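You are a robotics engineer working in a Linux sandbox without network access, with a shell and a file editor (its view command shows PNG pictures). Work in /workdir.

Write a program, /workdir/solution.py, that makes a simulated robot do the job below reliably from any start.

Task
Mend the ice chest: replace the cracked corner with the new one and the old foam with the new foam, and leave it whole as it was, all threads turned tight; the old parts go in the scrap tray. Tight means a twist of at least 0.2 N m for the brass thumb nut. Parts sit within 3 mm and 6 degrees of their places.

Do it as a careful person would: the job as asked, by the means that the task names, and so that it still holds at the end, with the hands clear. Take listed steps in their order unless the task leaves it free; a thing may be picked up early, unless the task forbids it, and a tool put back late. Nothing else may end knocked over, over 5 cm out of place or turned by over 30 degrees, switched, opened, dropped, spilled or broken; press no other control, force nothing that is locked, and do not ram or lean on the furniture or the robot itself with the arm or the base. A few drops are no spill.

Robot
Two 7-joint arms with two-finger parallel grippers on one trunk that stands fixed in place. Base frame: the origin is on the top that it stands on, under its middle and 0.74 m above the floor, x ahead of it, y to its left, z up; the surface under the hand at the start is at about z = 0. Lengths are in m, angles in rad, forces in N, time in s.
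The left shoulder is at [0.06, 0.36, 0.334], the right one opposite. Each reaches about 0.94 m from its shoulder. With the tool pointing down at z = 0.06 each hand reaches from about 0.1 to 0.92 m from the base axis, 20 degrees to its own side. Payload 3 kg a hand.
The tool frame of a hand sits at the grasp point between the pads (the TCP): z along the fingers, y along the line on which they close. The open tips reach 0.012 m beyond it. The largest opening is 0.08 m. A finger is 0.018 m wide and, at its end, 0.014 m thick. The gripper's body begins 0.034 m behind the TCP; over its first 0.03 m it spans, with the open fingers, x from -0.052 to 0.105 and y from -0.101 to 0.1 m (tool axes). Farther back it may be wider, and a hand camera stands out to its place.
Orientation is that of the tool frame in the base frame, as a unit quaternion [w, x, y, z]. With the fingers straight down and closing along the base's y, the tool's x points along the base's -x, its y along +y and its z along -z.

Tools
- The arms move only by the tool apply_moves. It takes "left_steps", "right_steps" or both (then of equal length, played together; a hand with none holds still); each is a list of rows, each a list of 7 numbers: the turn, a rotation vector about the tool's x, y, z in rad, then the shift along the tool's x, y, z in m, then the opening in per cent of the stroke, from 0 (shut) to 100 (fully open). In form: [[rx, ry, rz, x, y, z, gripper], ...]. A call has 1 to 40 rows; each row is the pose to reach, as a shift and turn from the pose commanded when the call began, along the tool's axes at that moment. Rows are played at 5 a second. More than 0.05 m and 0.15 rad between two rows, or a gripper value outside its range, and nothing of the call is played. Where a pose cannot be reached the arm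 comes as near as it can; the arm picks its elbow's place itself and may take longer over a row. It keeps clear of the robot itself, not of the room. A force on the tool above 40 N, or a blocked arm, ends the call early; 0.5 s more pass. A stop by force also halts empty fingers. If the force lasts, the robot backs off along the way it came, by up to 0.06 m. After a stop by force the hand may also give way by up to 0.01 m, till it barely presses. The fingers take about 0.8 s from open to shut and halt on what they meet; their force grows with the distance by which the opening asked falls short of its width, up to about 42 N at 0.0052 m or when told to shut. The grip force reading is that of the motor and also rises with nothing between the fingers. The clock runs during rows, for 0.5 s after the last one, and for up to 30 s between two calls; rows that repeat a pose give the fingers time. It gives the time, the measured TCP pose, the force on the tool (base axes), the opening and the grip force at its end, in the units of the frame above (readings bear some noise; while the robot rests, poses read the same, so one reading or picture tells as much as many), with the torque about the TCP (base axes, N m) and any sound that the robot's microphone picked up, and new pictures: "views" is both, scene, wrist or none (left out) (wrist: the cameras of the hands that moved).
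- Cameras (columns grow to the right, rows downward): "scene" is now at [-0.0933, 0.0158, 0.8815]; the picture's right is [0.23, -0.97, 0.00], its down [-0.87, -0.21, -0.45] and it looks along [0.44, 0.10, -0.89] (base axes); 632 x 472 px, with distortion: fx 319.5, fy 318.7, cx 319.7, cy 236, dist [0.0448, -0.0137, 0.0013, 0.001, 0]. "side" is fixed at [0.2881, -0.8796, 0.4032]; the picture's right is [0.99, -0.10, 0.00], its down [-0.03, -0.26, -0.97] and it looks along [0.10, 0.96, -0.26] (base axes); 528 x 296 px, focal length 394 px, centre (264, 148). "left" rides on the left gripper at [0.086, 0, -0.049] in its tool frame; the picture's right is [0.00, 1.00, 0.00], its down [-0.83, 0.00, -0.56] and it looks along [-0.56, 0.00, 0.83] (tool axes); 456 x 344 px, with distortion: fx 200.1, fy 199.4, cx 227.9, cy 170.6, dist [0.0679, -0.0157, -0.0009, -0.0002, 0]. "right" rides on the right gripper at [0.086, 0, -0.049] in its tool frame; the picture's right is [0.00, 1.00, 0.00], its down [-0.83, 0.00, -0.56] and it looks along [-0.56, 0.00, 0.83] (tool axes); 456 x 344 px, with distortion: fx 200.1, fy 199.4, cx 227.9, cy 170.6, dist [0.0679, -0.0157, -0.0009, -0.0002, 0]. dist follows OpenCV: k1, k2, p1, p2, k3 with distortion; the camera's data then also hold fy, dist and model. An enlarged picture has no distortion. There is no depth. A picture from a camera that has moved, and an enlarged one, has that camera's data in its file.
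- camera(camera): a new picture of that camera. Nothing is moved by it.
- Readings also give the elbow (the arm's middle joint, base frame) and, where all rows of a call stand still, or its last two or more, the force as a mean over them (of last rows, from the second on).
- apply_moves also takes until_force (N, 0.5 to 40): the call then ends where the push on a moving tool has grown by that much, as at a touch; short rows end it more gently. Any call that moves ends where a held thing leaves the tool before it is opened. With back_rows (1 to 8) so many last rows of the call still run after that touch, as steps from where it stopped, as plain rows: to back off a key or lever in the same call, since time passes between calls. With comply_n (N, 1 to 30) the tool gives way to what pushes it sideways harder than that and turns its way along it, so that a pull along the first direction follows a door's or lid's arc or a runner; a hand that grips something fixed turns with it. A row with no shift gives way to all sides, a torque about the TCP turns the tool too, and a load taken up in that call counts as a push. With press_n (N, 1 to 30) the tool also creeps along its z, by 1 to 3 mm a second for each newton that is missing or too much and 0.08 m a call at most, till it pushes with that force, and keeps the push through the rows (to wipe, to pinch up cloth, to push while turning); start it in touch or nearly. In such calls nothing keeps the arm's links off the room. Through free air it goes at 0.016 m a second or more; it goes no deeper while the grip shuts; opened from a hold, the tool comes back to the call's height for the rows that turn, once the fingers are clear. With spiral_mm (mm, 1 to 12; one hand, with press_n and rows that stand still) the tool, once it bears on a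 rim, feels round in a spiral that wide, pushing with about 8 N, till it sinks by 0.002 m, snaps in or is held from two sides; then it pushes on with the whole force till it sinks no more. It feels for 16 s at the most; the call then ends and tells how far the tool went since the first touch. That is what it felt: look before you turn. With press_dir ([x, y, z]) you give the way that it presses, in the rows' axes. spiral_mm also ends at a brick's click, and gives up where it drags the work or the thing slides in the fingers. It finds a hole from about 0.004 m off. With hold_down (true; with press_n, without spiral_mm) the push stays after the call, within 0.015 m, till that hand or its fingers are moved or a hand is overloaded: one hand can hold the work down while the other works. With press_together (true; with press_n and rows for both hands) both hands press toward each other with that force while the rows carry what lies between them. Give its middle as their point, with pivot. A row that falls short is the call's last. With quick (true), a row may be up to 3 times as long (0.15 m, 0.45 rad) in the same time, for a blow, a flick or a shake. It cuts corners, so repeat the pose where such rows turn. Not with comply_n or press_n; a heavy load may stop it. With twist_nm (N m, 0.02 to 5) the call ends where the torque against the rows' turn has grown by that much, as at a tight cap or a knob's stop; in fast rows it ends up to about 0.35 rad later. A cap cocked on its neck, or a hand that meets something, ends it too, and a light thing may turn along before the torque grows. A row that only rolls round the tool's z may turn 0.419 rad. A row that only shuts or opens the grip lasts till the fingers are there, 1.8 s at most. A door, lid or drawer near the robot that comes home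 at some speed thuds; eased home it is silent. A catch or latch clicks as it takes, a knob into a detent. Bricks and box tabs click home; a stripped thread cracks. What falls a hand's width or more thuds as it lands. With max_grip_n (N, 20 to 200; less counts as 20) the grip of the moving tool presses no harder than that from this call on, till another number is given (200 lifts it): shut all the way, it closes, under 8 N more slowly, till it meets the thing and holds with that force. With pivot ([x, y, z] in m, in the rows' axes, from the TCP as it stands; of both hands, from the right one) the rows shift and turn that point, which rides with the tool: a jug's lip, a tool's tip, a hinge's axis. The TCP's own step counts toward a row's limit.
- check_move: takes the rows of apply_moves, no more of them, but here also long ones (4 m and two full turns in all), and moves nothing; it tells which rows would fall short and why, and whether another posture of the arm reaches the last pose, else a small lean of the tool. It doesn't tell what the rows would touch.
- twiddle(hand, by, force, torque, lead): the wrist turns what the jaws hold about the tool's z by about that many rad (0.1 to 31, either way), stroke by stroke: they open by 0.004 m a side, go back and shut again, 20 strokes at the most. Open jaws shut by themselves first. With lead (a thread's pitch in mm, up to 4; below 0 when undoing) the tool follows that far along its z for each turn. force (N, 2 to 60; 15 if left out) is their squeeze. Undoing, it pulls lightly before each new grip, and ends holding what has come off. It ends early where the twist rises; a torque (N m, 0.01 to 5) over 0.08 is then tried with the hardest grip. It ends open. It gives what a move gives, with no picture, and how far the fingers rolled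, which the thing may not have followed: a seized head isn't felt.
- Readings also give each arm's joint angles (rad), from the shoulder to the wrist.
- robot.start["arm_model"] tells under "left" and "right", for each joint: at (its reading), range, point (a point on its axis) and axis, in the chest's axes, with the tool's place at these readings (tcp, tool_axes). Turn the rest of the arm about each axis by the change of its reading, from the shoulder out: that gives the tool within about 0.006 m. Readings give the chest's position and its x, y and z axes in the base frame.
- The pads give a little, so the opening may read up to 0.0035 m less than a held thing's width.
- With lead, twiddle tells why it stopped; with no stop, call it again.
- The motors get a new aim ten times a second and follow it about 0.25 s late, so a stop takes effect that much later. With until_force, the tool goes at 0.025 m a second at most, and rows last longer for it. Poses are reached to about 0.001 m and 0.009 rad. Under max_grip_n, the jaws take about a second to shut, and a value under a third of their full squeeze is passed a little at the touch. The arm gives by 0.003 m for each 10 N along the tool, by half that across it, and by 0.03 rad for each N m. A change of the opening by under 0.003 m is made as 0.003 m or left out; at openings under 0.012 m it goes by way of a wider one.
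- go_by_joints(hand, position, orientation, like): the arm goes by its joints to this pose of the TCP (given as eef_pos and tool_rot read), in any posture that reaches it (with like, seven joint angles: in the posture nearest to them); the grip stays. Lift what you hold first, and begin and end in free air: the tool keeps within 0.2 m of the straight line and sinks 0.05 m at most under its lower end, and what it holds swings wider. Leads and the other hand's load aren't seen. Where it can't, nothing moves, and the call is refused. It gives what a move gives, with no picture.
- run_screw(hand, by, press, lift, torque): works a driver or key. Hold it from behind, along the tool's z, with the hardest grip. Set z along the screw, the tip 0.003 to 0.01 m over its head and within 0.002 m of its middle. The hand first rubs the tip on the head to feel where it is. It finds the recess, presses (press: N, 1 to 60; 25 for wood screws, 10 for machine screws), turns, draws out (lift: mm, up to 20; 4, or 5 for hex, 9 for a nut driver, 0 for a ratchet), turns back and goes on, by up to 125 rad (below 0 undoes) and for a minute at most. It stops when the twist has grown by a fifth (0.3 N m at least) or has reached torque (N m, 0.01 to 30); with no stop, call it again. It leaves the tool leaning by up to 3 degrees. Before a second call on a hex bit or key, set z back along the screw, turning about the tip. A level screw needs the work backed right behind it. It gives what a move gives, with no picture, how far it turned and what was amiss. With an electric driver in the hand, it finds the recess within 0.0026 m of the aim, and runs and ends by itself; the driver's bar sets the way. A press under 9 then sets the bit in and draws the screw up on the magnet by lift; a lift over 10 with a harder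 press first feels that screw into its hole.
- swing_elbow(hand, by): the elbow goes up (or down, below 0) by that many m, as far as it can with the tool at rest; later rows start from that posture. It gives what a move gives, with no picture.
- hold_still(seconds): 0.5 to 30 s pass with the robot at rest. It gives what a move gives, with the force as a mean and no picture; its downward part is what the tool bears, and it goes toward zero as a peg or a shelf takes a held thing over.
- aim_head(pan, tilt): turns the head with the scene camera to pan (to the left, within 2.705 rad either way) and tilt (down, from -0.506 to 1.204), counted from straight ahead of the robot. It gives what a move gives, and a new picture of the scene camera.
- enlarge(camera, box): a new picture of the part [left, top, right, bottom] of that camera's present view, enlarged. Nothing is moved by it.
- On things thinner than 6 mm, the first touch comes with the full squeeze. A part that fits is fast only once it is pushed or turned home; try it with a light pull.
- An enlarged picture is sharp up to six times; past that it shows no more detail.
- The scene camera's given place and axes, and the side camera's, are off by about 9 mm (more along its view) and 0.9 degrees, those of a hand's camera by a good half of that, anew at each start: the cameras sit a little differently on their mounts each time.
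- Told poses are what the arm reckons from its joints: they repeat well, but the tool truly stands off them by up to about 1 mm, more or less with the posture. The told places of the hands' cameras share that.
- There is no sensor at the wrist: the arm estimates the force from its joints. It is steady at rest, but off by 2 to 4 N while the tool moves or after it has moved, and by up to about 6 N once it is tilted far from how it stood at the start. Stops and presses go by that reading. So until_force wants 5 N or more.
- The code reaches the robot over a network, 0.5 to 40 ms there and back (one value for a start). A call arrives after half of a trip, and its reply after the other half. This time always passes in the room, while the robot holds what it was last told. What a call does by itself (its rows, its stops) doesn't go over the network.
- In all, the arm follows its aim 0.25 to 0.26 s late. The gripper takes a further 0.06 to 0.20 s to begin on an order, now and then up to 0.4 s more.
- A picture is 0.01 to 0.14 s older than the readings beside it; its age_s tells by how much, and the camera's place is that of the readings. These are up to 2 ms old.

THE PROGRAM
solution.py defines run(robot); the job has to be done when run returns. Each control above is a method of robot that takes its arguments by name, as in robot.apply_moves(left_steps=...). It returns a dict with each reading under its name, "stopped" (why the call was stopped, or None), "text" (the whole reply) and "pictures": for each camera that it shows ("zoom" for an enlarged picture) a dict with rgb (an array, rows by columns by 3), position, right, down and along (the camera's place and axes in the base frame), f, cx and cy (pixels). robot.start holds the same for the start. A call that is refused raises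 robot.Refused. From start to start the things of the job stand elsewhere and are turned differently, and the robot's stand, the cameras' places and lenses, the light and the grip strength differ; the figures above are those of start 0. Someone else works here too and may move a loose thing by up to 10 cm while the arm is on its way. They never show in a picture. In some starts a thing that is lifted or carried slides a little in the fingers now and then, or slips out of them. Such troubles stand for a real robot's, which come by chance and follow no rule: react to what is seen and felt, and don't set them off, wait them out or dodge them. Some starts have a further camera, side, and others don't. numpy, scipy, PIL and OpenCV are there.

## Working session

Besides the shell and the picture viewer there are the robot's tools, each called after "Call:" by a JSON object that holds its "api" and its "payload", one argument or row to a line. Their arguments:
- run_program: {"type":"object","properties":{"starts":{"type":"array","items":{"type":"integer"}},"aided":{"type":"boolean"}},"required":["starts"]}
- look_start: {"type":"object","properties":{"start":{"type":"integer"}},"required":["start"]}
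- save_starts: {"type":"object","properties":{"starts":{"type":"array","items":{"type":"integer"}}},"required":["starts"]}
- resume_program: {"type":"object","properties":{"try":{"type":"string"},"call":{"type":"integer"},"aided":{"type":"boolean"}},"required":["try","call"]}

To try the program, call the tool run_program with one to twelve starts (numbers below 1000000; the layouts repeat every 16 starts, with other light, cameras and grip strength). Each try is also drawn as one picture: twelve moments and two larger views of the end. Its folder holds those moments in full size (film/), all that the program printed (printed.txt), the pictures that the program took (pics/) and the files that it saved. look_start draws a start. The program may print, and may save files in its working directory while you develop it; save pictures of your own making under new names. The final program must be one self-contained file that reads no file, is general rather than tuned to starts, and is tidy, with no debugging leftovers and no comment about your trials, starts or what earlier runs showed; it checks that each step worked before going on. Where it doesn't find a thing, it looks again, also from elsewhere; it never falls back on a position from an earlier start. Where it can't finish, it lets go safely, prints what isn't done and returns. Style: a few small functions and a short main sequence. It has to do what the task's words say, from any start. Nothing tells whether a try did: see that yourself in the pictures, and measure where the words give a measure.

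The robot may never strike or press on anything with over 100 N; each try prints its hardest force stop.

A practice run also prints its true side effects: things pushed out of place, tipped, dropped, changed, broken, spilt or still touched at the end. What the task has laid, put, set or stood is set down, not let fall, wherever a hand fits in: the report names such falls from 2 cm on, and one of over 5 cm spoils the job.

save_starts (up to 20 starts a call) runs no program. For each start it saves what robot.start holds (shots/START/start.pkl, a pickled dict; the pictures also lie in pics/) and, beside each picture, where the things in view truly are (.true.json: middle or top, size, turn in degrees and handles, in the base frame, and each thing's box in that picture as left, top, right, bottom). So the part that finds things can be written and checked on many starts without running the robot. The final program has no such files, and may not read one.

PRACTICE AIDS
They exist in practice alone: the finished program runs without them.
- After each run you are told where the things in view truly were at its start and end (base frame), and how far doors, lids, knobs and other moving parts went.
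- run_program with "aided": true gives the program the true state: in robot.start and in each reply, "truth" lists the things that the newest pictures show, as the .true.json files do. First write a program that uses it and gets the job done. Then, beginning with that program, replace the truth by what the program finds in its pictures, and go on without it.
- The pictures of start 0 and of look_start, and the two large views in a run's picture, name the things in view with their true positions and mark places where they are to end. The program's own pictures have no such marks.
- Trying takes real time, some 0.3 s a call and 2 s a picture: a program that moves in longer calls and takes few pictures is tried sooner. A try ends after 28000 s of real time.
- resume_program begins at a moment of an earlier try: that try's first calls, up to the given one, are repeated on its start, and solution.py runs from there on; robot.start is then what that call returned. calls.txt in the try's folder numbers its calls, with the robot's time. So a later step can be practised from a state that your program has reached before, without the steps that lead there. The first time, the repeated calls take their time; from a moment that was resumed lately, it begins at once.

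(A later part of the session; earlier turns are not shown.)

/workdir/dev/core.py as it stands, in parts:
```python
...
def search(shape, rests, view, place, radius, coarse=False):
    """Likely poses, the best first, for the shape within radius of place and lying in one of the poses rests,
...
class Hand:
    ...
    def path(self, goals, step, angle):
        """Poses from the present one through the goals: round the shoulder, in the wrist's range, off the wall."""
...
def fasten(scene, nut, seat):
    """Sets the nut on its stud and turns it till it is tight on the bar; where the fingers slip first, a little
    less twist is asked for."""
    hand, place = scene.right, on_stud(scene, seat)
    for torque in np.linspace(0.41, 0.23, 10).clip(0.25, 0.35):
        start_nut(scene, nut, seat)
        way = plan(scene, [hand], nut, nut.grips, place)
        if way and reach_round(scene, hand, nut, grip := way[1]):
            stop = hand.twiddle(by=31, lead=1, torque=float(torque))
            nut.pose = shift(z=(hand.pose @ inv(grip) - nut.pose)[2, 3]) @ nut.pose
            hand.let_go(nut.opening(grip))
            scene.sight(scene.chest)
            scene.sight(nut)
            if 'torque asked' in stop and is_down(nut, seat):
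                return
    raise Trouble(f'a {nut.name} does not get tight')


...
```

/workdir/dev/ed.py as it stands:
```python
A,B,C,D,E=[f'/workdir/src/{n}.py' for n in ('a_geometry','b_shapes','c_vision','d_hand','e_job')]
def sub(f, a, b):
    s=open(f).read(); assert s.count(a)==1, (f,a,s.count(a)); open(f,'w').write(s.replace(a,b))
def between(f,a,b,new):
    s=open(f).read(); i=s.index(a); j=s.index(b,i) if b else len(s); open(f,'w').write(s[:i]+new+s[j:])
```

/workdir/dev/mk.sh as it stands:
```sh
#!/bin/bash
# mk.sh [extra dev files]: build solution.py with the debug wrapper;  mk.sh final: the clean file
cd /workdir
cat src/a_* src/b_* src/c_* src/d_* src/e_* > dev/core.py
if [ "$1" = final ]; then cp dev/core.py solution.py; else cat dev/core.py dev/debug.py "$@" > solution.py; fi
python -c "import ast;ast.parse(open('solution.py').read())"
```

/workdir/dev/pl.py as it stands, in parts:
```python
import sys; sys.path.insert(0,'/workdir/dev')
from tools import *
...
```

```bash
cd /workdir; python - <<'EOF'
import sys; sys.path.insert(0,'/workdir/dev')
from ed import *
sub(E, "np.linspace(0.41, 0.23, 10).clip(0.25, 0.35)", "(0.35, 0.35, 0.35, 0.33, 0.31, 0.29, 0.27, 0.25, 0.25, 0.25)")
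sub(E, "torque=float(torque)", "torque=torque")
EOF
dev/mk.sh; cd runs; for r in 017_start3*; do echo $r $(grep -h "==== new\|reach_round failed" $r/log.txt | sed 's/.*==== //; s/.*failed://' | tr '\n' ';'); grep -h "grip_seen" $r/log.txt | python3 -c "
import sys,re
for l in sys.stdin:
    m=re.search(r'slid \[(.*?)\] turn \[(.*?)\]',l)
    if not m: print('   ',l.strip()); continue
    s=[float(x) for x in m[1].split()]; t=[float(x) for x in m[2].split()]
    if max(map(abs,s))>3 or max(map(abs,t))>5: print('   ',l.strip())
"; done; cat 017_start300/calls.txt | tail -3; ls 017_start300 | grep -v "^v\|^state"
```

```text
017_start300 new foam from (127.4,-22.1,0.2) y13.0 l0.7;new corner from (237.0,-133.8,31.8) y-11.1 l23.2;
017_start301 new foam from (133.9,-126.3,0.0) y-50.6 l0.0;new corner from (240.6,-227.9,31.0) y175.0 l21.7;
    [ 596.9] grip_seen -> width 0.0204 slid [-2.5 -0.5  0.2] turn [ 0.1 -7.6  0.1]
017_start302 new foam from (297.9,-83.9,6.8) y156.3 l0.8;new corner from (140.6,-59.1,39.3) y-7.4 l22.7; moved (140.6,-59.1,39.3) y-7.4 l22.7 -> (149.2,-58.1,25.9) y-7.1 l21.9; no room (149.2,-58.1,25.9) y-7.1 l21.9 -> (151.0,-58.3,25.9) y-7.2 l21.9;
017_start303 new foam from (117.8,-139.3,3.5) y-150.6 l0.8;new corner from (349.1,-32.6,42.7) y165.8 l22.8; moved (349.1,-32.6,42.7) y165.8 l22.8 -> (355.6,-31.1,24.0) y165.8 l22.5; no room (97.8,56.4,165.9) y-110.3 l1.1 -> (97.6,56.5,165.9) y-114.3 l1.1;
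017_start304 new foam from (221.4,149.2,0.0) y63.0 l0.0;new corner from (141.0,-18.4,24.0) y-8.2 l22.5;
017_start305 new foam from (420.6,167.8,0.0) y122.4 l0.0;new corner from (183.6,-246.6,42.3) y99.1 l21.9; moved (183.6,-246.6,42.3) y99.1 l21.9 -> (191.0,-245.4,24.0) y98.8 l22.5;
    [ 762.6] grip_seen -> width 0.049 UNSEEN
017_start306 new foam from (213.1,-98.1,0.4) y21.3 l1.0;new corner from (322.8,-189.4,51.0) y-90.4 l1.5;
017_start307 new foam from (188.6,-140.0,8.2) y-38.4 l0.7;new corner from (322.0,-191.7,58.5) y-89.9 l0.8; moved (322.0,-191.7,58.5) y-89.9 l0.8 -> (329.7,-189.7,41.3) y-90.3 l0.9;
017_start308 new foam from (218.7,-171.8,0.0) y158.9 l0.0;new corner from (180.7,-34.3,34.6) y-71.7 l21.8; no room (180.7,-34.3,34.6) y-71.7 l21.8 -> (186.4,-31.1,24.0) y-71.4 l22.5;
    [ 299.8] grip_seen -> width 0.0238 UNSEEN
    [ 502.6] grip_seen -> width 0.0238 UNSEEN
    [ 929.8] grip_seen -> width 0.0238 UNSEEN
017_start309 new foam from (251.7,-96.0,-0.0) y8.8 l0.0;new corner from (329.7,-89.4,39.5) y-89.9 l0.2;
017_start310 new foam from (209.6,-151.1,-0.0) y178.9 l0.0;new corner from (325.5,-188.8,40.3) y-89.9 l0.7;
017_start311 new foam from (292.1,-19.5,0.5) y-177.2 l1.3;new corner from (137.4,-76.5,25.3) y39.0 l22.5;
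324 1165.8 s go_by_joints
325 1168.3 s go_by_joints
326 1170.5 s go_by_joints
calls.txt
film
film.png
log.txt
pics
printed.txt
solution.py
```

```bash
cd /workdir; dev/mk.sh dev/x_drops.py; rm -rf /tmp/src_v42; cp -r src /tmp/src_v42
```

```text
(no output)
```

Call:
{"api": "run_program", "payload": {
  "starts": [324,325,326,327,328,329,330,331,332,333,334,335],
  "aided": true
}}

```text
start 324: the program ran to its end; ended at 1758 s after 698 calls; force stops 1, the hardest at 40 N; side effects: none; picture: runs/018_start324/film.png
truly, at the start (base frame, m): ice chest middle [0.279, 0.24, 0.089], turned -98.0 degrees; new corner middle [0.195, -0.016, 0.016], turned -69.0 degrees; new foam middle [0.222, -0.167, 0.028], turned -20.0 degrees; clamp bar middle [0.243, 0.17, 0.16], turned -53.0 degrees; brass thumb nut middle [0.216, 0.205, 0.17], turned -98.0 degrees; brass thumb nut middle [0.269, 0.135, 0.17], turned -98.0 degrees; cracked corner middle [0.218, 0.152, 0.152], turned -98.0 degrees; corner scrap top [0.459, -0.142, 0.004], turned -89.0 degrees; chest leaflet middle [0.639, -0.096, 0.133], turned -90.0 degrees; scrap tray middle [0.459, -0.142, 0.015], turned -89.0 degrees
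truly, at the end (base frame, m): ice chest middle [0.281, 0.239, 0.089], turned -97.0 degrees; new corner middle [0.222, 0.149, 0.152], turned -98.0 degrees; new foam middle [0.207, 0.137, 0.144], turned 83.0 degrees; clamp bar middle [0.245, 0.168, 0.16], turned -52.0 degrees; brass thumb nut middle [0.219, 0.202, 0.176], turned 143.0 degrees; brass thumb nut middle [0.273, 0.133, 0.176], turned -142.0 degrees; cracked corner middle [0.462, -0.102, 0.02], turned 140.0 degrees; old foam middle [0.462, -0.186, 0.032], turned -134.0 degrees; corner scrap top [0.459, -0.142, 0.004], turned -89.0 degrees

start 325: the program ran to its end; ended at 1825 s after 391 calls; force stops 0; side effects: none; picture: runs/018_start325/film.png
truly, at the start (base frame, m): ice chest middle [0.367, 0.17, 0.089], turned -115.0 degrees; new corner middle [0.343, -0.077, 0.039], turned -90.0 degrees; new foam middle [0.251, -0.096, 0.028], turned -170.0 degrees; clamp bar middle [0.311, 0.114, 0.16], turned -70.0 degrees; brass thumb nut middle [0.296, 0.155, 0.17], turned -115.0 degrees; brass thumb nut middle [0.326, 0.072, 0.17], turned -115.0 degrees; cracked corner middle [0.283, 0.103, 0.152], turned -115.0 degrees; corner scrap top [0.46, -0.12, 0.004], turned -90.0 degrees; chest leaflet middle [0.647, -0.079, 0.133], turned -90.0 degrees; scrap tray middle [0.46, -0.12, 0.015], turned -90.0 degrees
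truly, at the end (base frame, m): ice chest middle [0.365, 0.166, 0.089], turned -114.0 degrees; new corner middle [0.343, -0.077, 0.039], turned -90.0 degrees; new foam middle [0.251, -0.096, 0.028], turned -170.0 degrees; clamp bar middle [0.387, 0.207, 0.157], turned -23.0 degrees; brass thumb nut middle [0.339, 0.172, 0.158], turned 21.0 degrees; brass thumb nut middle [0.394, 0.148, 0.158], turned 87.0 degrees; cracked corner middle [0.325, 0.064, 0.164], turned -104.0 degrees; old foam middle [0.264, 0.09, 0.144], turned -114.0 degrees; corner scrap top [0.46, -0.12, 0.004], turned -90.0 degrees
failed: scrap the cracked corner | the cracked corner cannot be found

start 326: the program ran to its end; ended at 1150 s after 422 calls; force stops 0; side effects: none; picture: runs/018_start326/film.png
truly, at the start (base frame, m): ice chest middle [0.321, 0.177, 0.089], turned -45.0 degrees; new corner middle [0.343, -0.177, 0.039], turned -90.0 degrees; new foam middle [0.212, -0.152, 0.028], turned 0.0 degrees; clamp bar middle [0.356, 0.105, 0.16], turned 0.0 degrees; brass thumb nut middle [0.312, 0.105, 0.17], turned -45.0 degrees; brass thumb nut middle [0.4, 0.106, 0.17], turned -45.0 degrees; cracked corner middle [0.356, 0.075, 0.152], turned -45.0 degrees; corner scrap top [0.464, -0.215, 0.004], turned -92.0 degrees; chest leaflet middle [0.648, -0.234, 0.133], turned -89.0 degrees; scrap tray middle [0.464, -0.215, 0.015], turned -92.0 degrees
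truly, at the end (base frame, m): ice chest middle [0.321, 0.172, 0.089], turned -46.0 degrees; new corner middle [0.355, 0.067, 0.152], turned -46.0 degrees; new foam middle [0.354, 0.049, 0.144], turned 44.0 degrees; clamp bar middle [0.356, 0.099, 0.16], turned -1.0 degrees; brass thumb nut middle [0.31, 0.101, 0.176], turned -34.0 degrees; brass thumb nut middle [0.398, 0.099, 0.176], turned 63.0 degrees; cracked corner middle [0.476, -0.171, 0.02], turned -136.0 degrees; old foam middle [0.464, -0.264, 0.032], turned -136.0 degrees; corner scrap top [0.464, -0.215, 0.004], turned -92.0 degrees

start 327: the program ran to its end; ended at 1176 s after 478 calls; force stops 0; side effects: none; picture: runs/018_start327/film.png
truly, at the start (base frame, m): ice chest middle [0.335, 0.203, 0.089], turned -105.0 degrees; new corner middle [0.119, -0.073, 0.016], turned 41.0 degrees; new foam middle [0.292, -0.02, 0.028], turned 92.0 degrees; clamp bar middle [0.29, 0.137, 0.16], turned -60.0 degrees; brass thumb nut middle [0.268, 0.175, 0.17], turned -105.0 degrees; brass thumb nut middle [0.312, 0.099, 0.17], turned -105.0 degrees; cracked corner middle [0.264, 0.122, 0.152], turned -105.0 degrees; corner scrap top [0.451, -0.193, 0.004], turned -92.0 degrees; chest leaflet middle [0.642, -0.152, 0.133], turned -89.0 degrees; scrap tray middle [0.451, -0.193, 0.015], turned -92.0 degrees
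truly, at the end (base frame, m): ice chest middle [0.331, 0.191, 0.089], turned -104.0 degrees; new corner middle [0.262, 0.109, 0.152], turned -104.0 degrees; new foam middle [0.245, 0.1, 0.144], turned 76.0 degrees; clamp bar middle [0.287, 0.125, 0.16], turned -59.0 degrees; brass thumb nut middle [0.265, 0.162, 0.176], turned -116.0 degrees; brass thumb nut middle [0.31, 0.087, 0.176], turned 92.0 degrees; cracked corner middle [0.459, -0.156, 0.02], turned -178.0 degrees; old foam middle [0.452, -0.233, 0.032], turned -125.0 degrees; corner scrap top [0.451, -0.193, 0.004], turned -91.0 degrees

start 328: the program ran to its end; ended at 2445 s after 1063 calls; force stops 0; side effects: none; picture: runs/018_start328/film.png
truly, at the start (base frame, m): ice chest middle [0.231, 0.145, 0.089], turned -99.0 degrees; new corner middle [0.187, -0.191, 0.016], turned 117.0 degrees; new foam middle [0.468, 0.027, 0.028], turned 149.0 degrees; clamp bar middle [0.193, 0.075, 0.16], turned -54.0 degrees; brass thumb nut middle [0.167, 0.111, 0.17], turned -99.0 degrees; brass thumb nut middle [0.218, 0.04, 0.17], turned -99.0 degrees; cracked corner middle [0.168, 0.058, 0.152], turned -99.0 degrees; corner scrap top [0.46, -0.22, 0.004], turned -90.0 degrees; chest leaflet middle [0.636, -0.19, 0.133], turned -90.0 degrees; scrap tray middle [0.46, -0.22, 0.015], turned -90.0 degrees
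truly, at the end (base frame, m): ice chest middle [0.231, 0.144, 0.089], turned -99.0 degrees; new corner middle [0.167, 0.056, 0.152], turned -99.0 degrees; new foam middle [0.152, 0.045, 0.144], turned 171.0 degrees; clamp bar middle [0.193, 0.074, 0.16], turned -53.0 degrees; brass thumb nut middle [0.167, 0.11, 0.176], turned -115.0 degrees; brass thumb nut middle [0.219, 0.039, 0.176], turned -27.0 degrees; cracked corner middle [0.455, -0.258, 0.02], turned 5.0 degrees; old foam middle [0.46, -0.176, 0.032], turned -90.0 degrees; corner scrap top [0.46, -0.22, 0.004], turned -90.0 degrees

start 329: the program ran to its end; ended at 1331 s after 503 calls; force stops 1, the hardest at 40 N; side effects: none; picture: runs/018_start329/film.png
truly, at the start (base frame, m): ice chest middle [0.311, 0.23, 0.089], turned -69.0 degrees; new corner middle [0.343, -0.027, 0.039], turned -90.0 degrees; new foam middle [0.24, -0.074, 0.028], turned 136.0 degrees; clamp bar middle [0.314, 0.151, 0.16], turned -24.0 degrees; brass thumb nut middle [0.273, 0.169, 0.17], turned -69.0 degrees; brass thumb nut middle [0.354, 0.133, 0.17], turned -69.0 degrees; cracked corner middle [0.301, 0.123, 0.152], turned -69.0 degrees; corner scrap top [0.465, -0.093, 0.004], turned -90.0 degrees; chest leaflet middle [0.646, -0.045, 0.133], turned -89.0 degrees; scrap tray middle [0.465, -0.093, 0.015], turned -90.0 degrees
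truly, at the end (base frame, m): ice chest middle [0.314, 0.23, 0.089], turned -70.0 degrees; new corner middle [0.303, 0.123, 0.152], turned -69.0 degrees; new foam middle [0.295, 0.106, 0.144], turned 110.0 degrees; clamp bar middle [0.316, 0.151, 0.16], turned -24.0 degrees; brass thumb nut middle [0.275, 0.169, 0.176], turned -143.0 degrees; brass thumb nut middle [0.355, 0.132, 0.176], turned 153.0 degrees; cracked corner middle [0.466, -0.048, 0.043], turned -89.0 degrees; old foam middle [0.464, -0.138, 0.032], turned -89.0 degrees; corner scrap top [0.464, -0.094, 0.004], turned -90.0 degrees

start 330: the program ran to its end; ended at 1318 s after 463 calls; force stops 0; side effects: none; picture: runs/018_start330/film.png
truly, at the start (base frame, m): ice chest middle [0.293, 0.342, 0.089], turned -94.0 degrees; new corner middle [0.312, 0.055, 0.016], turned 76.0 degrees; new foam middle [0.445, 0.149, 0.028], turned -32.0 degrees; clamp bar middle [0.261, 0.269, 0.16], turned -49.0 degrees; brass thumb nut middle [0.232, 0.303, 0.17], turned -94.0 degrees; brass thumb nut middle [0.29, 0.236, 0.17], turned -94.0 degrees; cracked corner middle [0.238, 0.249, 0.152], turned -94.0 degrees; corner scrap top [0.458, -0.105, 0.004], turned -90.0 degrees; chest leaflet middle [0.64, -0.083, 0.133], turned -92.0 degrees; scrap tray middle [0.458, -0.105, 0.015], turned -90.0 degrees
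truly, at the end (base frame, m): ice chest middle [0.291, 0.339, 0.089], turned -93.0 degrees; new corner middle [0.236, 0.246, 0.152], turned -93.0 degrees; new foam middle [0.223, 0.233, 0.144], turned -93.0 degrees; clamp bar middle [0.261, 0.267, 0.16], turned -48.0 degrees; brass thumb nut middle [0.231, 0.299, 0.176], turned 92.0 degrees; brass thumb nut middle [0.29, 0.233, 0.176], turned -108.0 degrees; cracked corner middle [0.47, -0.059, 0.02], turned -133.0 degrees; old foam middle [0.46, -0.152, 0.032], turned -90.0 degrees; corner scrap top [0.458, -0.105, 0.004], turned -90.0 degrees

start 331: the program ran to its end; ended at 1939 s after 770 calls; force stops 0; side effects: none; picture: runs/018_start331/film.png
truly, at the start (base frame, m): ice chest middle [0.323, 0.195, 0.089], turned -50.0 degrees; new corner middle [0.343, -0.177, 0.039], turned -90.0 degrees; new foam middle [0.161, -0.078, 0.028], turned 34.0 degrees; clamp bar middle [0.351, 0.121, 0.16], turned -5.0 degrees; brass thumb nut middle [0.307, 0.125, 0.17], turned -50.0 degrees; brass thumb nut middle [0.395, 0.117, 0.17], turned -50.0 degrees; cracked corner middle [0.349, 0.091, 0.152], turned -50.0 degrees; corner scrap top [0.46, -0.22, 0.004], turned -90.0 degrees; chest leaflet middle [0.642, -0.24, 0.133], turned -90.0 degrees; scrap tray middle [0.46, -0.22, 0.015], turned -90.0 degrees
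truly, at the end (base frame, m): ice chest middle [0.323, 0.192, 0.089], turned -52.0 degrees; new corner middle [0.345, 0.086, 0.152], turned -54.0 degrees; new foam middle [0.342, 0.067, 0.144], turned 37.0 degrees; clamp bar middle [0.348, 0.116, 0.16], turned -7.0 degrees; brass thumb nut middle [0.304, 0.122, 0.176], turned -130.0 degrees; brass thumb nut middle [0.391, 0.111, 0.176], turned 150.0 degrees; cracked corner middle [0.459, -0.174, 0.029], turned -135.0 degrees; old foam middle [0.461, -0.266, 0.032], turned -135.0 degrees; corner scrap top [0.46, -0.22, 0.004], turned -90.0 degrees

start 332: the program ran to its end; ended at 1084 s after 374 calls; force stops 0; side effects: none; picture: runs/018_start332/film.png
truly, at the start (base frame, m): ice chest middle [0.286, 0.2, 0.089], turned -124.0 degrees; new corner middle [0.224, -0.117, 0.016], turned -9.0 degrees; new foam middle [0.123, -0.018, 0.028], turned 12.0 degrees; clamp bar middle [0.222, 0.152, 0.16], turned -79.0 degrees; brass thumb nut middle [0.213, 0.195, 0.17], turned -124.0 degrees; brass thumb nut middle [0.231, 0.109, 0.17], turned -124.0 degrees; cracked corner middle [0.192, 0.146, 0.152], turned -124.0 degrees; corner scrap top [0.452, -0.143, 0.004], turned -96.0 degrees; chest leaflet middle [0.649, -0.13, 0.133], turned -89.0 degrees; scrap tray middle [0.452, -0.143, 0.015], turned -96.0 degrees
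truly, at the end (base frame, m): ice chest middle [0.343, 0.131, 0.089], turned -123.0 degrees; new corner middle [0.224, -0.117, 0.016], turned -9.0 degrees; new foam middle [0.123, -0.018, 0.028], turned 12.0 degrees; clamp bar middle [0.372, 0.17, 0.157], turned -32.0 degrees; brass thumb nut middle [0.319, 0.141, 0.158], turned -113.0 degrees; brass thumb nut middle [0.37, 0.107, 0.158], turned -118.0 degrees; cracked corner middle [0.25, 0.078, 0.152], turned -123.0 degrees; corner scrap top [0.452, -0.143, 0.004], turned -96.0 degrees
failed: take the bar off | the clamp bar does not get to its place

start 333: the program ran to its end; ended at 1732 s after 564 calls; force stops 0; side effects: corner piece old was dropped, not set down; picture: runs/018_start333/film.png
truly, at the start (base frame, m): ice chest middle [0.346, 0.132, 0.089], turned -47.0 degrees; new corner middle [0.256, -0.241, 0.016], turned 178.0 degrees; new foam middle [0.135, -0.125, 0.028], turned 129.0 degrees; clamp bar middle [0.378, 0.059, 0.16], turned -2.0 degrees; brass thumb nut middle [0.334, 0.061, 0.17], turned -47.0 degrees; brass thumb nut middle [0.422, 0.058, 0.17], turned -47.0 degrees; cracked corner middle [0.377, 0.029, 0.152], turned -47.0 degrees; corner scrap top [0.444, -0.216, 0.004], turned -91.0 degrees; chest leaflet middle [0.642, -0.28, 0.133], turned -88.0 degrees; scrap tray middle [0.444, -0.216, 0.015], turned -91.0 degrees
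truly, at the end (base frame, m): ice chest middle [0.337, 0.117, 0.089], turned -53.0 degrees; new corner middle [0.256, -0.241, 0.016], turned 178.0 degrees; new foam middle [0.135, -0.125, 0.028], turned 129.0 degrees; clamp bar middle [0.311, 0.156, 0.157], turned -143.0 degrees; brass thumb nut middle [0.323, 0.125, 0.158], turned 5.0 degrees; brass thumb nut middle [0.368, 0.135, 0.158], turned -169.0 degrees; cracked corner middle [0.704, 0.104, 0.016], turned -161.0 degrees; old foam middle [0.354, -0.007, 0.144], turned -51.0 degrees; corner scrap top [0.444, -0.217, 0.004], turned -91.0 degrees
failed: scrap the cracked corner | the cracked corner cannot be found

start 334: the program ran to its end; ended at 1931 s after 770 calls; force stops 0; side effects: none; picture: runs/018_start334/film.png
truly, at the start (base frame, m): ice chest middle [0.318, 0.167, 0.089], turned -103.0 degrees; new corner middle [0.138, -0.044, 0.016], turned -5.0 degrees; new foam middle [0.304, -0.079, 0.028], turned -113.0 degrees; clamp bar middle [0.275, 0.1, 0.16], turned -58.0 degrees; brass thumb nut middle [0.252, 0.138, 0.17], turned -103.0 degrees; brass thumb nut middle [0.298, 0.063, 0.17], turned -103.0 degrees; cracked corner middle [0.249, 0.084, 0.152], turned -103.0 degrees; corner scrap top [0.443, -0.215, 0.004], turned -88.0 degrees; chest leaflet middle [0.644, -0.242, 0.133], turned -89.0 degrees; scrap tray middle [0.443, -0.215, 0.015], turned -88.0 degrees
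truly, at the end (base frame, m): ice chest middle [0.265, 0.14, 0.089], turned -102.0 degrees; new corner middle [0.199, 0.054, 0.152], turned -106.0 degrees; new foam middle [0.182, 0.045, 0.144], turned -105.0 degrees; clamp bar middle [0.223, 0.073, 0.16], turned -57.0 degrees; brass thumb nut middle [0.2, 0.109, 0.176], turned 34.0 degrees; brass thumb nut middle [0.248, 0.035, 0.176], turned 5.0 degrees; cracked corner middle [0.452, -0.261, 0.043], turned -35.0 degrees; old foam middle [0.442, -0.167, 0.032], turned -135.0 degrees; corner scrap top [0.443, -0.215, 0.004], turned -88.0 degrees

start 335: the program ran to its end; ended at 1829 s after 904 calls; force stops 0; side effects: none; picture: runs/018_start335/film.png
truly, at the start (base frame, m): ice chest middle [0.154, 0.1, 0.089], turned -89.0 degrees; new corner middle [0.365, -0.047, 0.016], turned 168.0 degrees; new foam middle [0.12, -0.137, 0.028], turned -151.0 degrees; clamp bar middle [0.128, 0.025, 0.16], turned -44.0 degrees; brass thumb nut middle [0.097, 0.056, 0.17], turned -89.0 degrees; brass thumb nut middle [0.16, -0.006, 0.17], turned -89.0 degrees; cracked corner middle [0.107, 0.003, 0.152], turned -89.0 degrees; corner scrap top [0.445, -0.278, 0.004], turned -98.0 degrees; chest leaflet middle [0.644, -0.224, 0.133], turned -89.0 degrees; scrap tray middle [0.445, -0.278, 0.015], turned -98.0 degrees; lid liner middle [0.355, -0.498, 0.016], turned 0.0 degrees
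truly, at the end (base frame, m): ice chest middle [0.158, 0.103, 0.089], turned -87.0 degrees; new corner middle [0.113, 0.002, 0.152], turned -87.0 degrees; new foam middle [0.102, -0.011, 0.144], turned 93.0 degrees; clamp bar middle [0.134, 0.026, 0.16], turned -42.0 degrees; brass thumb nut middle [0.103, 0.056, 0.176], turned -91.0 degrees; brass thumb nut middle [0.168, -0.003, 0.176], turned -58.0 degrees; cracked corner middle [0.457, -0.245, 0.02], turned 175.0 degrees; old foam middle [0.438, -0.322, 0.024], turned -94.0 degrees; corner scrap top [0.445, -0.278, 0.004], turned -98.0 degrees
```

```bash
cd /workdir; cat dev/eps.py | head -30; cat dev/lg.sh; python dev/eps.py 018_start3{24,25,26,27,28,29,30,31,32,33,34,35} 2>&1 | cut -c1-220 | head -150
```

```text
import sys,re,glob
# one line per event of interest
for run in sys.argv[1:]:
    print('==',run); L=open(f'/workdir/runs/{run}/log.txt').read().split('\n'); o=''; want=None
    for l in L:
        m=re.match(r'\[\s*([\d.]+)\]\s+(.*)',l)
        if not m: continue
        t,s=float(m[1]),m[2]
        if s.startswith('DROP'):
            name=s[5:s.index(' step')]; o+=f'\n  {t:.0f} DROP {name[-6:]} {s.split("row ")[1].split(" at")[0]}'; want=name
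        elif s.startswith('put ->'):
            p=re.search(r'\(([^)]*)\) y(\S+) l(\S+)',s); o+=f' put({",".join(str(round(float(x))) for x in p[1].split(","))} l{float(p[3]):.0f})' if p else ' put?'
        elif s.startswith('take -> False'): o+=' x'
        elif s.startswith('lower -> False'): o+=' L!'
        elif 'left the tool' in s: o+=' SLIP'
        elif s.startswith('plan -> none'): o+=' -'
        elif s.startswith('plan ->'): o+=' '+s[8].upper()+'~'*('loose' in s)+'r'*('RELAY' in s)
        elif s.startswith('STEP OK'): o+=f' OK'
        elif s.startswith('STEP FAILED'): o+=f' FAILED@{t:.0f}[{s[-28:]}]'
        elif s.startswith('move ===='): o+=f'\n{t:.0f} {s[10:s.index(" from")][-10:]}:'
        elif s.startswith('spot -> False'): o+=' ?'
        elif s.startswith('examine -> False'): o+=' e?'
        elif s.startswith('reach_round failed'): o+=' '+s[20]
        elif s.startswith('slide_chest') and 'asked [-0. -0. -0.]' not in s: o+=' SLIDE'+s[s.index('went')+4:]
    print(re.sub(r'\n\d+ [^\n]*: [RL] put\([^)]*\) OK(?=\n|$)','',o))
#!/bin/bash
# lg.sh RUN_START [from-time] [to-time]: the log without the routine lines (V=1 keeps the views, T=1 the truth)
awk -v a=${2:-0} -v b=${3:-1e9} '{if(/^\[/) t=substr($0,2,6)+0; if(t>=a&&t<=b) print}' /workdir/runs/$1/log.txt | grep -v -E "^.{8} way_to @" | ( [ -n "$V" ] && cat || grep -v -E '^.{8} +v[0-9]+ ' ) | ( [ -n "$T" ] && cat || grep -v -E '^.{8} +truth ' ) | sed -E "s/stopped in row/row/; s/; the commanded pose[^[]*/ /; s/right_//g; s/ \(right hand\)//; s/the force on the tool changed by as much as was asked/FORCE/; s/'//g; s/ \[\]//; s/ \{\}//; s/  +/ /g" | cut -c1-${W:-170}
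== 018_start324

282 thumb nut: R
  487 DROP mb nut 10/33 put(288,164,153 l1) R n x - R~
  539 DROP mb nut 2/13 put(289,166,152 l0) R put(313,231,152 l0) OK
605 ked corner: R
  621 DROP corner 10/24 put(357,49,26 l22) R
  696 DROP corner 11/23 put(459,-6,25 l22) R L! L! put(462,-84,28 l22) OK
846 new foam: R m x R put(203,137,116 l0) OK
875 new corner: R
  890 DROP corner 2/18 put(270,3,25 l22) R
  983 DROP corner 1/23 put(256,5,24 l22) R put(203,139,154 l0) OK
1073 clamp bar: R
  1093 DROP mp bar 8/12 put(260,193,152 l0) - - R~r put(186,-52,2 l0) R
  1163 DROP mp bar 3/24 put(193,-33,0 l0) R put(243,169,156 l0) OK
1251 thumb nut: R
  1263 DROP mb nut 1/8 put(252,239,152 l0) R
  1291 DROP mb nut 5/8 put(216,204,170 l0) R x - - R~r put(511,218,0 l0) R m x - - R~r put(205,-51,0 l0) R put(217,203,171 l0) OK
1617 thumb nut: R
  1629 DROP mb nut 3/10 put(295,188,153 l3) R
  1686 DROP mb nut 3/8 put(282,159,152 l0) R put(272,135,170 l0) OK
== 018_start325

116 thumb nut: R
  319 DROP mb nut 1/35 put(295,152,170 l0) R x R x R x R put(339,174,152 l0) OK
979 clamp bar: R
  990 DROP mp bar 1/13 put(310,108,155 l0) R
  1001 DROP mp bar 4/13 put(330,131,152 l1) - R~ n x - R~ put(387,207,153 l0) OK
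1058 ked corner: R
  1072 DROP corner 4/19 ? e? ? e? ? ? ? ? ? ? ? ? ? ? ? ? FAILED@1764[acked corner cannot be found]
== 018_start326

338 thumb nut: R
  538 DROP mb nut 6/31 put(390,118,159 l31) R put(347,193,153 l0) OK
614 ked corner: R
  628 DROP corner 1/21 put(353,50,152 l0) R put(457,-171,28 l22) OK
717 new foam: R
  733 DROP w foam 1/20 put(216,-156,0 l0) R put(354,50,118 l0) OK
814 new corner: R
  827 DROP corner 2/22 put(326,-166,41 l92) R
  904 DROP corner 14/31 put(418,-30,24 l22) R put(355,47,153 l0) OK
995 clamp bar: R
  1009 DROP mp bar 2/26 put(296,196,152 l0) R put(355,100,155 l0) OK
== 018_start327

80 thumb nut: R
  271 DROP mb nut 14/35 put(284,186,152 l0) R put(306,201,152 l0) OK
518 clamp bar: R
  531 DROP mp bar 8/13 put(336,214,152 l0) - R~ put(346,234,153 l0) OK
559 ked corner: R
  575 DROP corner 14/24 put(396,0,24 l22) R put(445,-144,29 l22) OK
686 old foam: R
  729 DROP d foam 3/29 put(270,81,152 l0) R
  759 DROP d foam 6/25 put(354,-2,0 l0) - - R~ put(451,-234,4 l0) OK
824 new foam: R m x R put(244,97,116 l2) OK
865 new corner: R m x R put(243,99,153 l0) OK
901 clamp bar: R
  918 DROP mp bar 5/12 e? e? put(316,177,163 l12) R
  1107 DROP mp bar 8/10 put(287,126,155 l0) R put(287,124,156 l0) OK
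== 018_start328

107 thumb nut: R
  315 DROP mb nut 2/30 put(177,126,164 l92) - - - - - R~r
  366 DROP mb nut 5/32 put(243,148,152 l0) R put(263,133,152 l0) OK
409 thumb nut: R
  601 DROP mb nut 4/27 put(212,86,164 l90) - - - - - R~r
  655 DROP mb nut 6/25 put(308,145,153 l2) R put(203,142,152 l0) OK
719 ked corner: R
  734 DROP corner 3/25 put(182,42,184 l34) R
  800 DROP corner 2/22 ? ? ? put(208,22,168 l32) R put(468,-271,29 l22) OK
1079 old foam: R
  1124 DROP d foam 1/27 put(152,46,116 l0) R
  1138 DROP d foam 3/27 put(179,42,152 l0) R put(460,-177,4 l0) OK
1206 new foam: R SLIP ? put(397,-49,20 l90) - Rr put(520,175,0 l0) R x R
  1383 DROP w foam 3/29 put(454,218,0 l0) R put(151,45,116 l0) OK
1446 new corner: L
  1509 DROP corner 1/32 put(202,-176,25 l22) L
  1566 DROP corner 1/35 put(236,-274,26 l179) - - - - - - L~r SLIP put(480,199,26 l90) - Rr put(461,147,24 l22) R put(151,45,153 l0) OK
1888 thumb nut: R
  1900 DROP mb nut 1/10 put(257,132,152 l0) R
  1929 DROP mb nut 7/10 put(167,111,164 l0) R put(166,111,164 l1)
1958 thumb nut: - - - - - - R~r put(522,201,14 l89) - - - R~r b x - - - L~r put(516,177,14 l90) - - R~r SLIP ? put(541,165,0 l0) R put(167,110,169 l0) OK
2254 thumb nut: R put(219,39,164 l1)
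2272 thumb nut: - - - - - - R~r put(434,85,13 l93) - - L~r put(511,273,2 l1) R put(219,38,169 l0) OK
== 018_start329

316 thumb nut: R
  496 DROP mb nut 1/32 put(352,129,170 l0) R
  644 DROP mb nut 8/15 put(348,199,154 l1) R put(344,235,152 l0) OK
710 ked corner: R
  727 DROP corner 16/18 put(504,50,31 l174) - - - - - - - - - - - - - - - - Rr SLIDE [20.9194 52.4933  0.    ]  ? R b x L b x - R~ n x - R~
  995 DROP corner 3/13 ? put(436,70,25 l90) R put(466,-61,29 l90) Rr SLIDE [-20.501  -48.9522   0.    ]  OK
1226 thumb nut: R
  1239 DROP mb nut 2/8 put(283,199,153 l1) R put(274,168,172 l0) OK
1271 thumb nut: R
  1283 DROP mb nut 5/10 put(354,164,153 l0) R put(355,133,170 l0) OK
== 018_start330

81 thumb nut: R
  276 DROP mb nut 2/33 put(232,302,170 l0) R put(264,338,152 l0) OK
734 new corner: R n x R
  758 DROP corner 3/36 put(309,120,24 l22) R
  844 DROP corner 15/29 ? ? put(311,36,28 l26) R put(221,233,153 l0) OK
1044 clamp bar: R SLIP put(261,297,155 l3) R
  1110 DROP mp bar 1/9 put(267,302,153 l7) - - - - - SLIDE [0. 0. 0.]  - - R~r put(190,15,3 l2) R put(260,268,156 l0) OK
1238 thumb nut: R
  1250 DROP mb nut 3/8 put(245,316,152 l0) R put(230,300,170 l0) OK
== 018_start331

126 thumb nut: R
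  315 DROP mb nut 11/35 put(306,138,160 l36) - R~ put(302,172,152 l0) OK
553 clamp bar: R
  568 DROP mp bar 13/27 put(326,158,154 l3) - R~
  615 DROP mp bar 12/16 ? e? e? ? ? put(72,273,50 l86) - - - - - - - - - - - - Rr SLIDE [53.6763 20.3084  0.    ]  ? ? e? - - - - - - - - SLIDE [0. 0. 0.]  R put(348,251,155 l0) Rr SLIDE [-51.5123 -21.4852   0.    ]  OK
1279 ked corner: R
  1294 DROP corner 4/21 put(269,52,25 l180) - - R~ x - - - - - - - - - - - - - - - - Rr SLIDE [85.6071 84.6367  0.    ]  ? - R~ put(459,-194,30 l180) Rr SLIDE [-85.8466 -86.1852   0.    ]  OK
1680 new corner: R
  1693 DROP corner 1/23 put(328,-190,39 l0) R put(343,67,153 l0) OK
1833 thumb nut: R
  1847 DROP mb nut 1/8 put(303,169,152 l0) R
  1874 DROP mb nut 1/8 put(302,170,152 l0) R put(304,122,169 l0) OK
== 018_start332

555 clamp bar: R
  567 DROP mp bar 10/13 e? e? ? ? put(117,438,54 l94) - - - - - - - - - - - - Rr SLIDE [ 60.4034 -63.3138   0.    ]  - - - - - - - - SLIDE [0. 0. 0.]  - - - - - - - - SLIDE [0. 0. 0.]  - - - - - - - - SLIDE [0. 0. 0.]  -
== 018_start333

76 thumb nut: R
  283 DROP mb nut 3/33 put(334,68,165 l90) - - - - - L~r put(175,-47,0 l0) R
  437 DROP mb nut 3/21 put(191,-29,0 l0) R put(327,108,152 l0) OK
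509 thumb nut: R
  713 DROP mb nut 5/31 put(412,68,160 l38) - R~ put(371,147,152 l0) OK
774 clamp bar: R
  786 DROP mp bar 2/27 put(376,66,154 l10) - - - - - - - R~r put(202,-34,0 l0) - R~
  897 DROP mp bar 1/22 put(216,-29,4 l9) - R~ b x - L~ put(310,157,153 l0) OK
1056 ked corner: R
  1091 DROP corner 2/19 ? ? ? ? ? ? ? ? ? ? ? ? ? ? ? ? FAILED@1676[acked corner cannot be found]
== 018_start334

285 thumb nut: R
  490 DROP mb nut 1/30 put(298,55,170 l0) R put(349,149,152 l0) OK
548 ked corner: R
  563 DROP corner 5/23 ? ? put(170,-278,24 l90) L put(452,-247,29 l90) OK
779 old foam: R
  820 DROP d foam 9/23 put(359,-25,0 l0) R put(444,-166,4 l0) OK
898 new foam: - - - - - Rr put(541,156,20 l90) - - L~r
  968 DROP w foam 2/26 put(532,113,20 l90) - Lr put(537,224,0 l0) R m x R put(233,64,117 l3) OK
1144 new corner: R m x R put(231,66,153 l0) OK
1217 clamp bar: R
  1232 DROP mp bar 8/12 put(285,109,154 l12) - - - - R~r put(535,201,1 l5) - - - - R~r n x R
```

```bash
cd /workdir; V=1 T=1 dev/lg.sh 018_start332 560 760 | grep -v "check " | grep -v "truth \(ice\|cracked\|brass\|new\|corner\|scrap\|chest\|old\)" | awk '{ if ($0 ~ / v[0-9]+ /) { if ($0 ~ /cr 0\.[5-9]/) print } else print }' | head -70
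```

```text
[ 562.0] take -> True width 0.0152 at (215.4,173.9,167.9) y102.3 l0.1 
[ 562.0] low_way -> 10 poses, top 0.208 
[ 565.0] truth clamp bar 0.312 0.233 0.157 -32.0 0
[ 567.4] DROP clamp bar step 2 row 10/13 at (287.8,246.0,190.5) y147.2 l0.0 width 0.0
[ 567.4] find !!!! clamp bar [0.288 0.2457 0.1911]
[ 567.4] v43 WHOLE cr 0.87 sh 0.87 len 0.927 tint 0.34 (286.3,193.0,0.0) y-122.8 l0.0
[ 567.4] v43 WHOLE cr 0.88 sh 0.88 len 0.935 tint 0.34 (286.9,192.6,0.3) y-122.9 l0.2
[ 567.4] v46 BAR cr 0.56 sh 0.56 len 0.189 tint 0.31 (185.0,185.3,152.0) y7.9 l0.0
[ 567.4] v50 BAR cr 0.51 sh 0.51 len 0.147 tint 0.37 (274.5,280.1,153.2) y127.8 l4.0
[ 567.4] v48 BAR cr 0.80 sh 0.80 len 0.153 tint 0.52 (206.8,292.8,164.9) y-23.4 l57.6
[ 567.4] spot -> True clamp bar right (206.8,292.8,164.9) y-23.4 l57.6 cpu32
[ 605.7] examine -> False clamp bar None cpu18
[ 625.6] v57 BAR cr 0.66 sh 0.66 len 0.258 tint 0.80 (312.5,233.5,152.0) y-31.7 l0.0
[ 625.6] v58 BAR cr 0.57 sh 0.57 len 0.150 tint 0.82 (19.3,-278.9,0.0) y10.1 l0.0
[ 625.6] v60 BAR cr 0.57 sh 0.63 len 0.123 tint 0.81 (27.4,282.9,0.0) y174.1 l0.0
[ 625.6] v60 BAR cr 0.62 sh 0.64 len 0.130 tint 0.81 (34.7,282.2,7.2) y174.1 l1.7
[ 625.6] v58 BAR cr 0.76 sh 0.76 len 0.141 tint 0.91 (13.0,-279.3,13.6) y-143.4 l125.4
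[ 625.6] v58 BAR cr 0.80 sh 0.80 len 0.147 tint 0.92 (8.9,-284.9,9.9) y-145.1 l124.6
[ 625.6] v59 BAR cr 0.84 sh 0.84 len 0.354 tint 0.83 (169.3,286.3,182.8) y-120.2 l121.6
[ 625.6] spot -> True clamp bar right (171.7,279.0,178.1) y156.4 l58.4 cpu27
[ 657.9] v66 BAR cr 0.65 sh 0.65 len 0.217 tint 0.41 (148.3,295.3,194.9) y-98.8 l119.8
[ 657.9] v66 BAR cr 0.90 sh 0.92 len 0.132 tint 0.85 (156.2,305.6,196.5) y34.9 l75.8
[ 657.9] examine -> False clamp bar None cpu19
[ 680.9] v69 BAR cr 0.56 sh 0.66 len 0.114 tint 0.20 (372.5,154.9,153.5) y55.5 l93.5
[ 680.9] v75 BAR cr 0.56 sh 0.56 len 0.180 tint 0.28 (372.1,295.3,152.0) y147.1 l0.0
[ 680.9] v75 BAR cr 0.57 sh 0.57 len 0.182 tint 0.27 (371.9,295.0,153.8) y146.4 l4.7
[ 680.9] v76 BAR cr 0.50 sh 0.50 len 0.187 tint 0.19 (204.5,238.4,152.6) y-121.2 l10.4
[ 680.9] spot -> False clamp bar right None cpu37
[ 730.2] v81 BAR cr 0.54 sh 0.54 len 0.148 tint 0.66 (242.9,-390.7,0.0) y-90.6 l0.0
[ 730.2] v81 BAR cr 0.59 sh 0.59 len 0.215 tint 0.65 (245.1,-392.2,-5.9) y-90.1 l1.5
[ 730.2] v83 BAR cr 0.50 sh 0.50 len 0.140 tint 0.22 (134.1,147.6,152.0) y-122.8 l0.0
[ 730.2] spot -> False clamp bar head None cpu33
```

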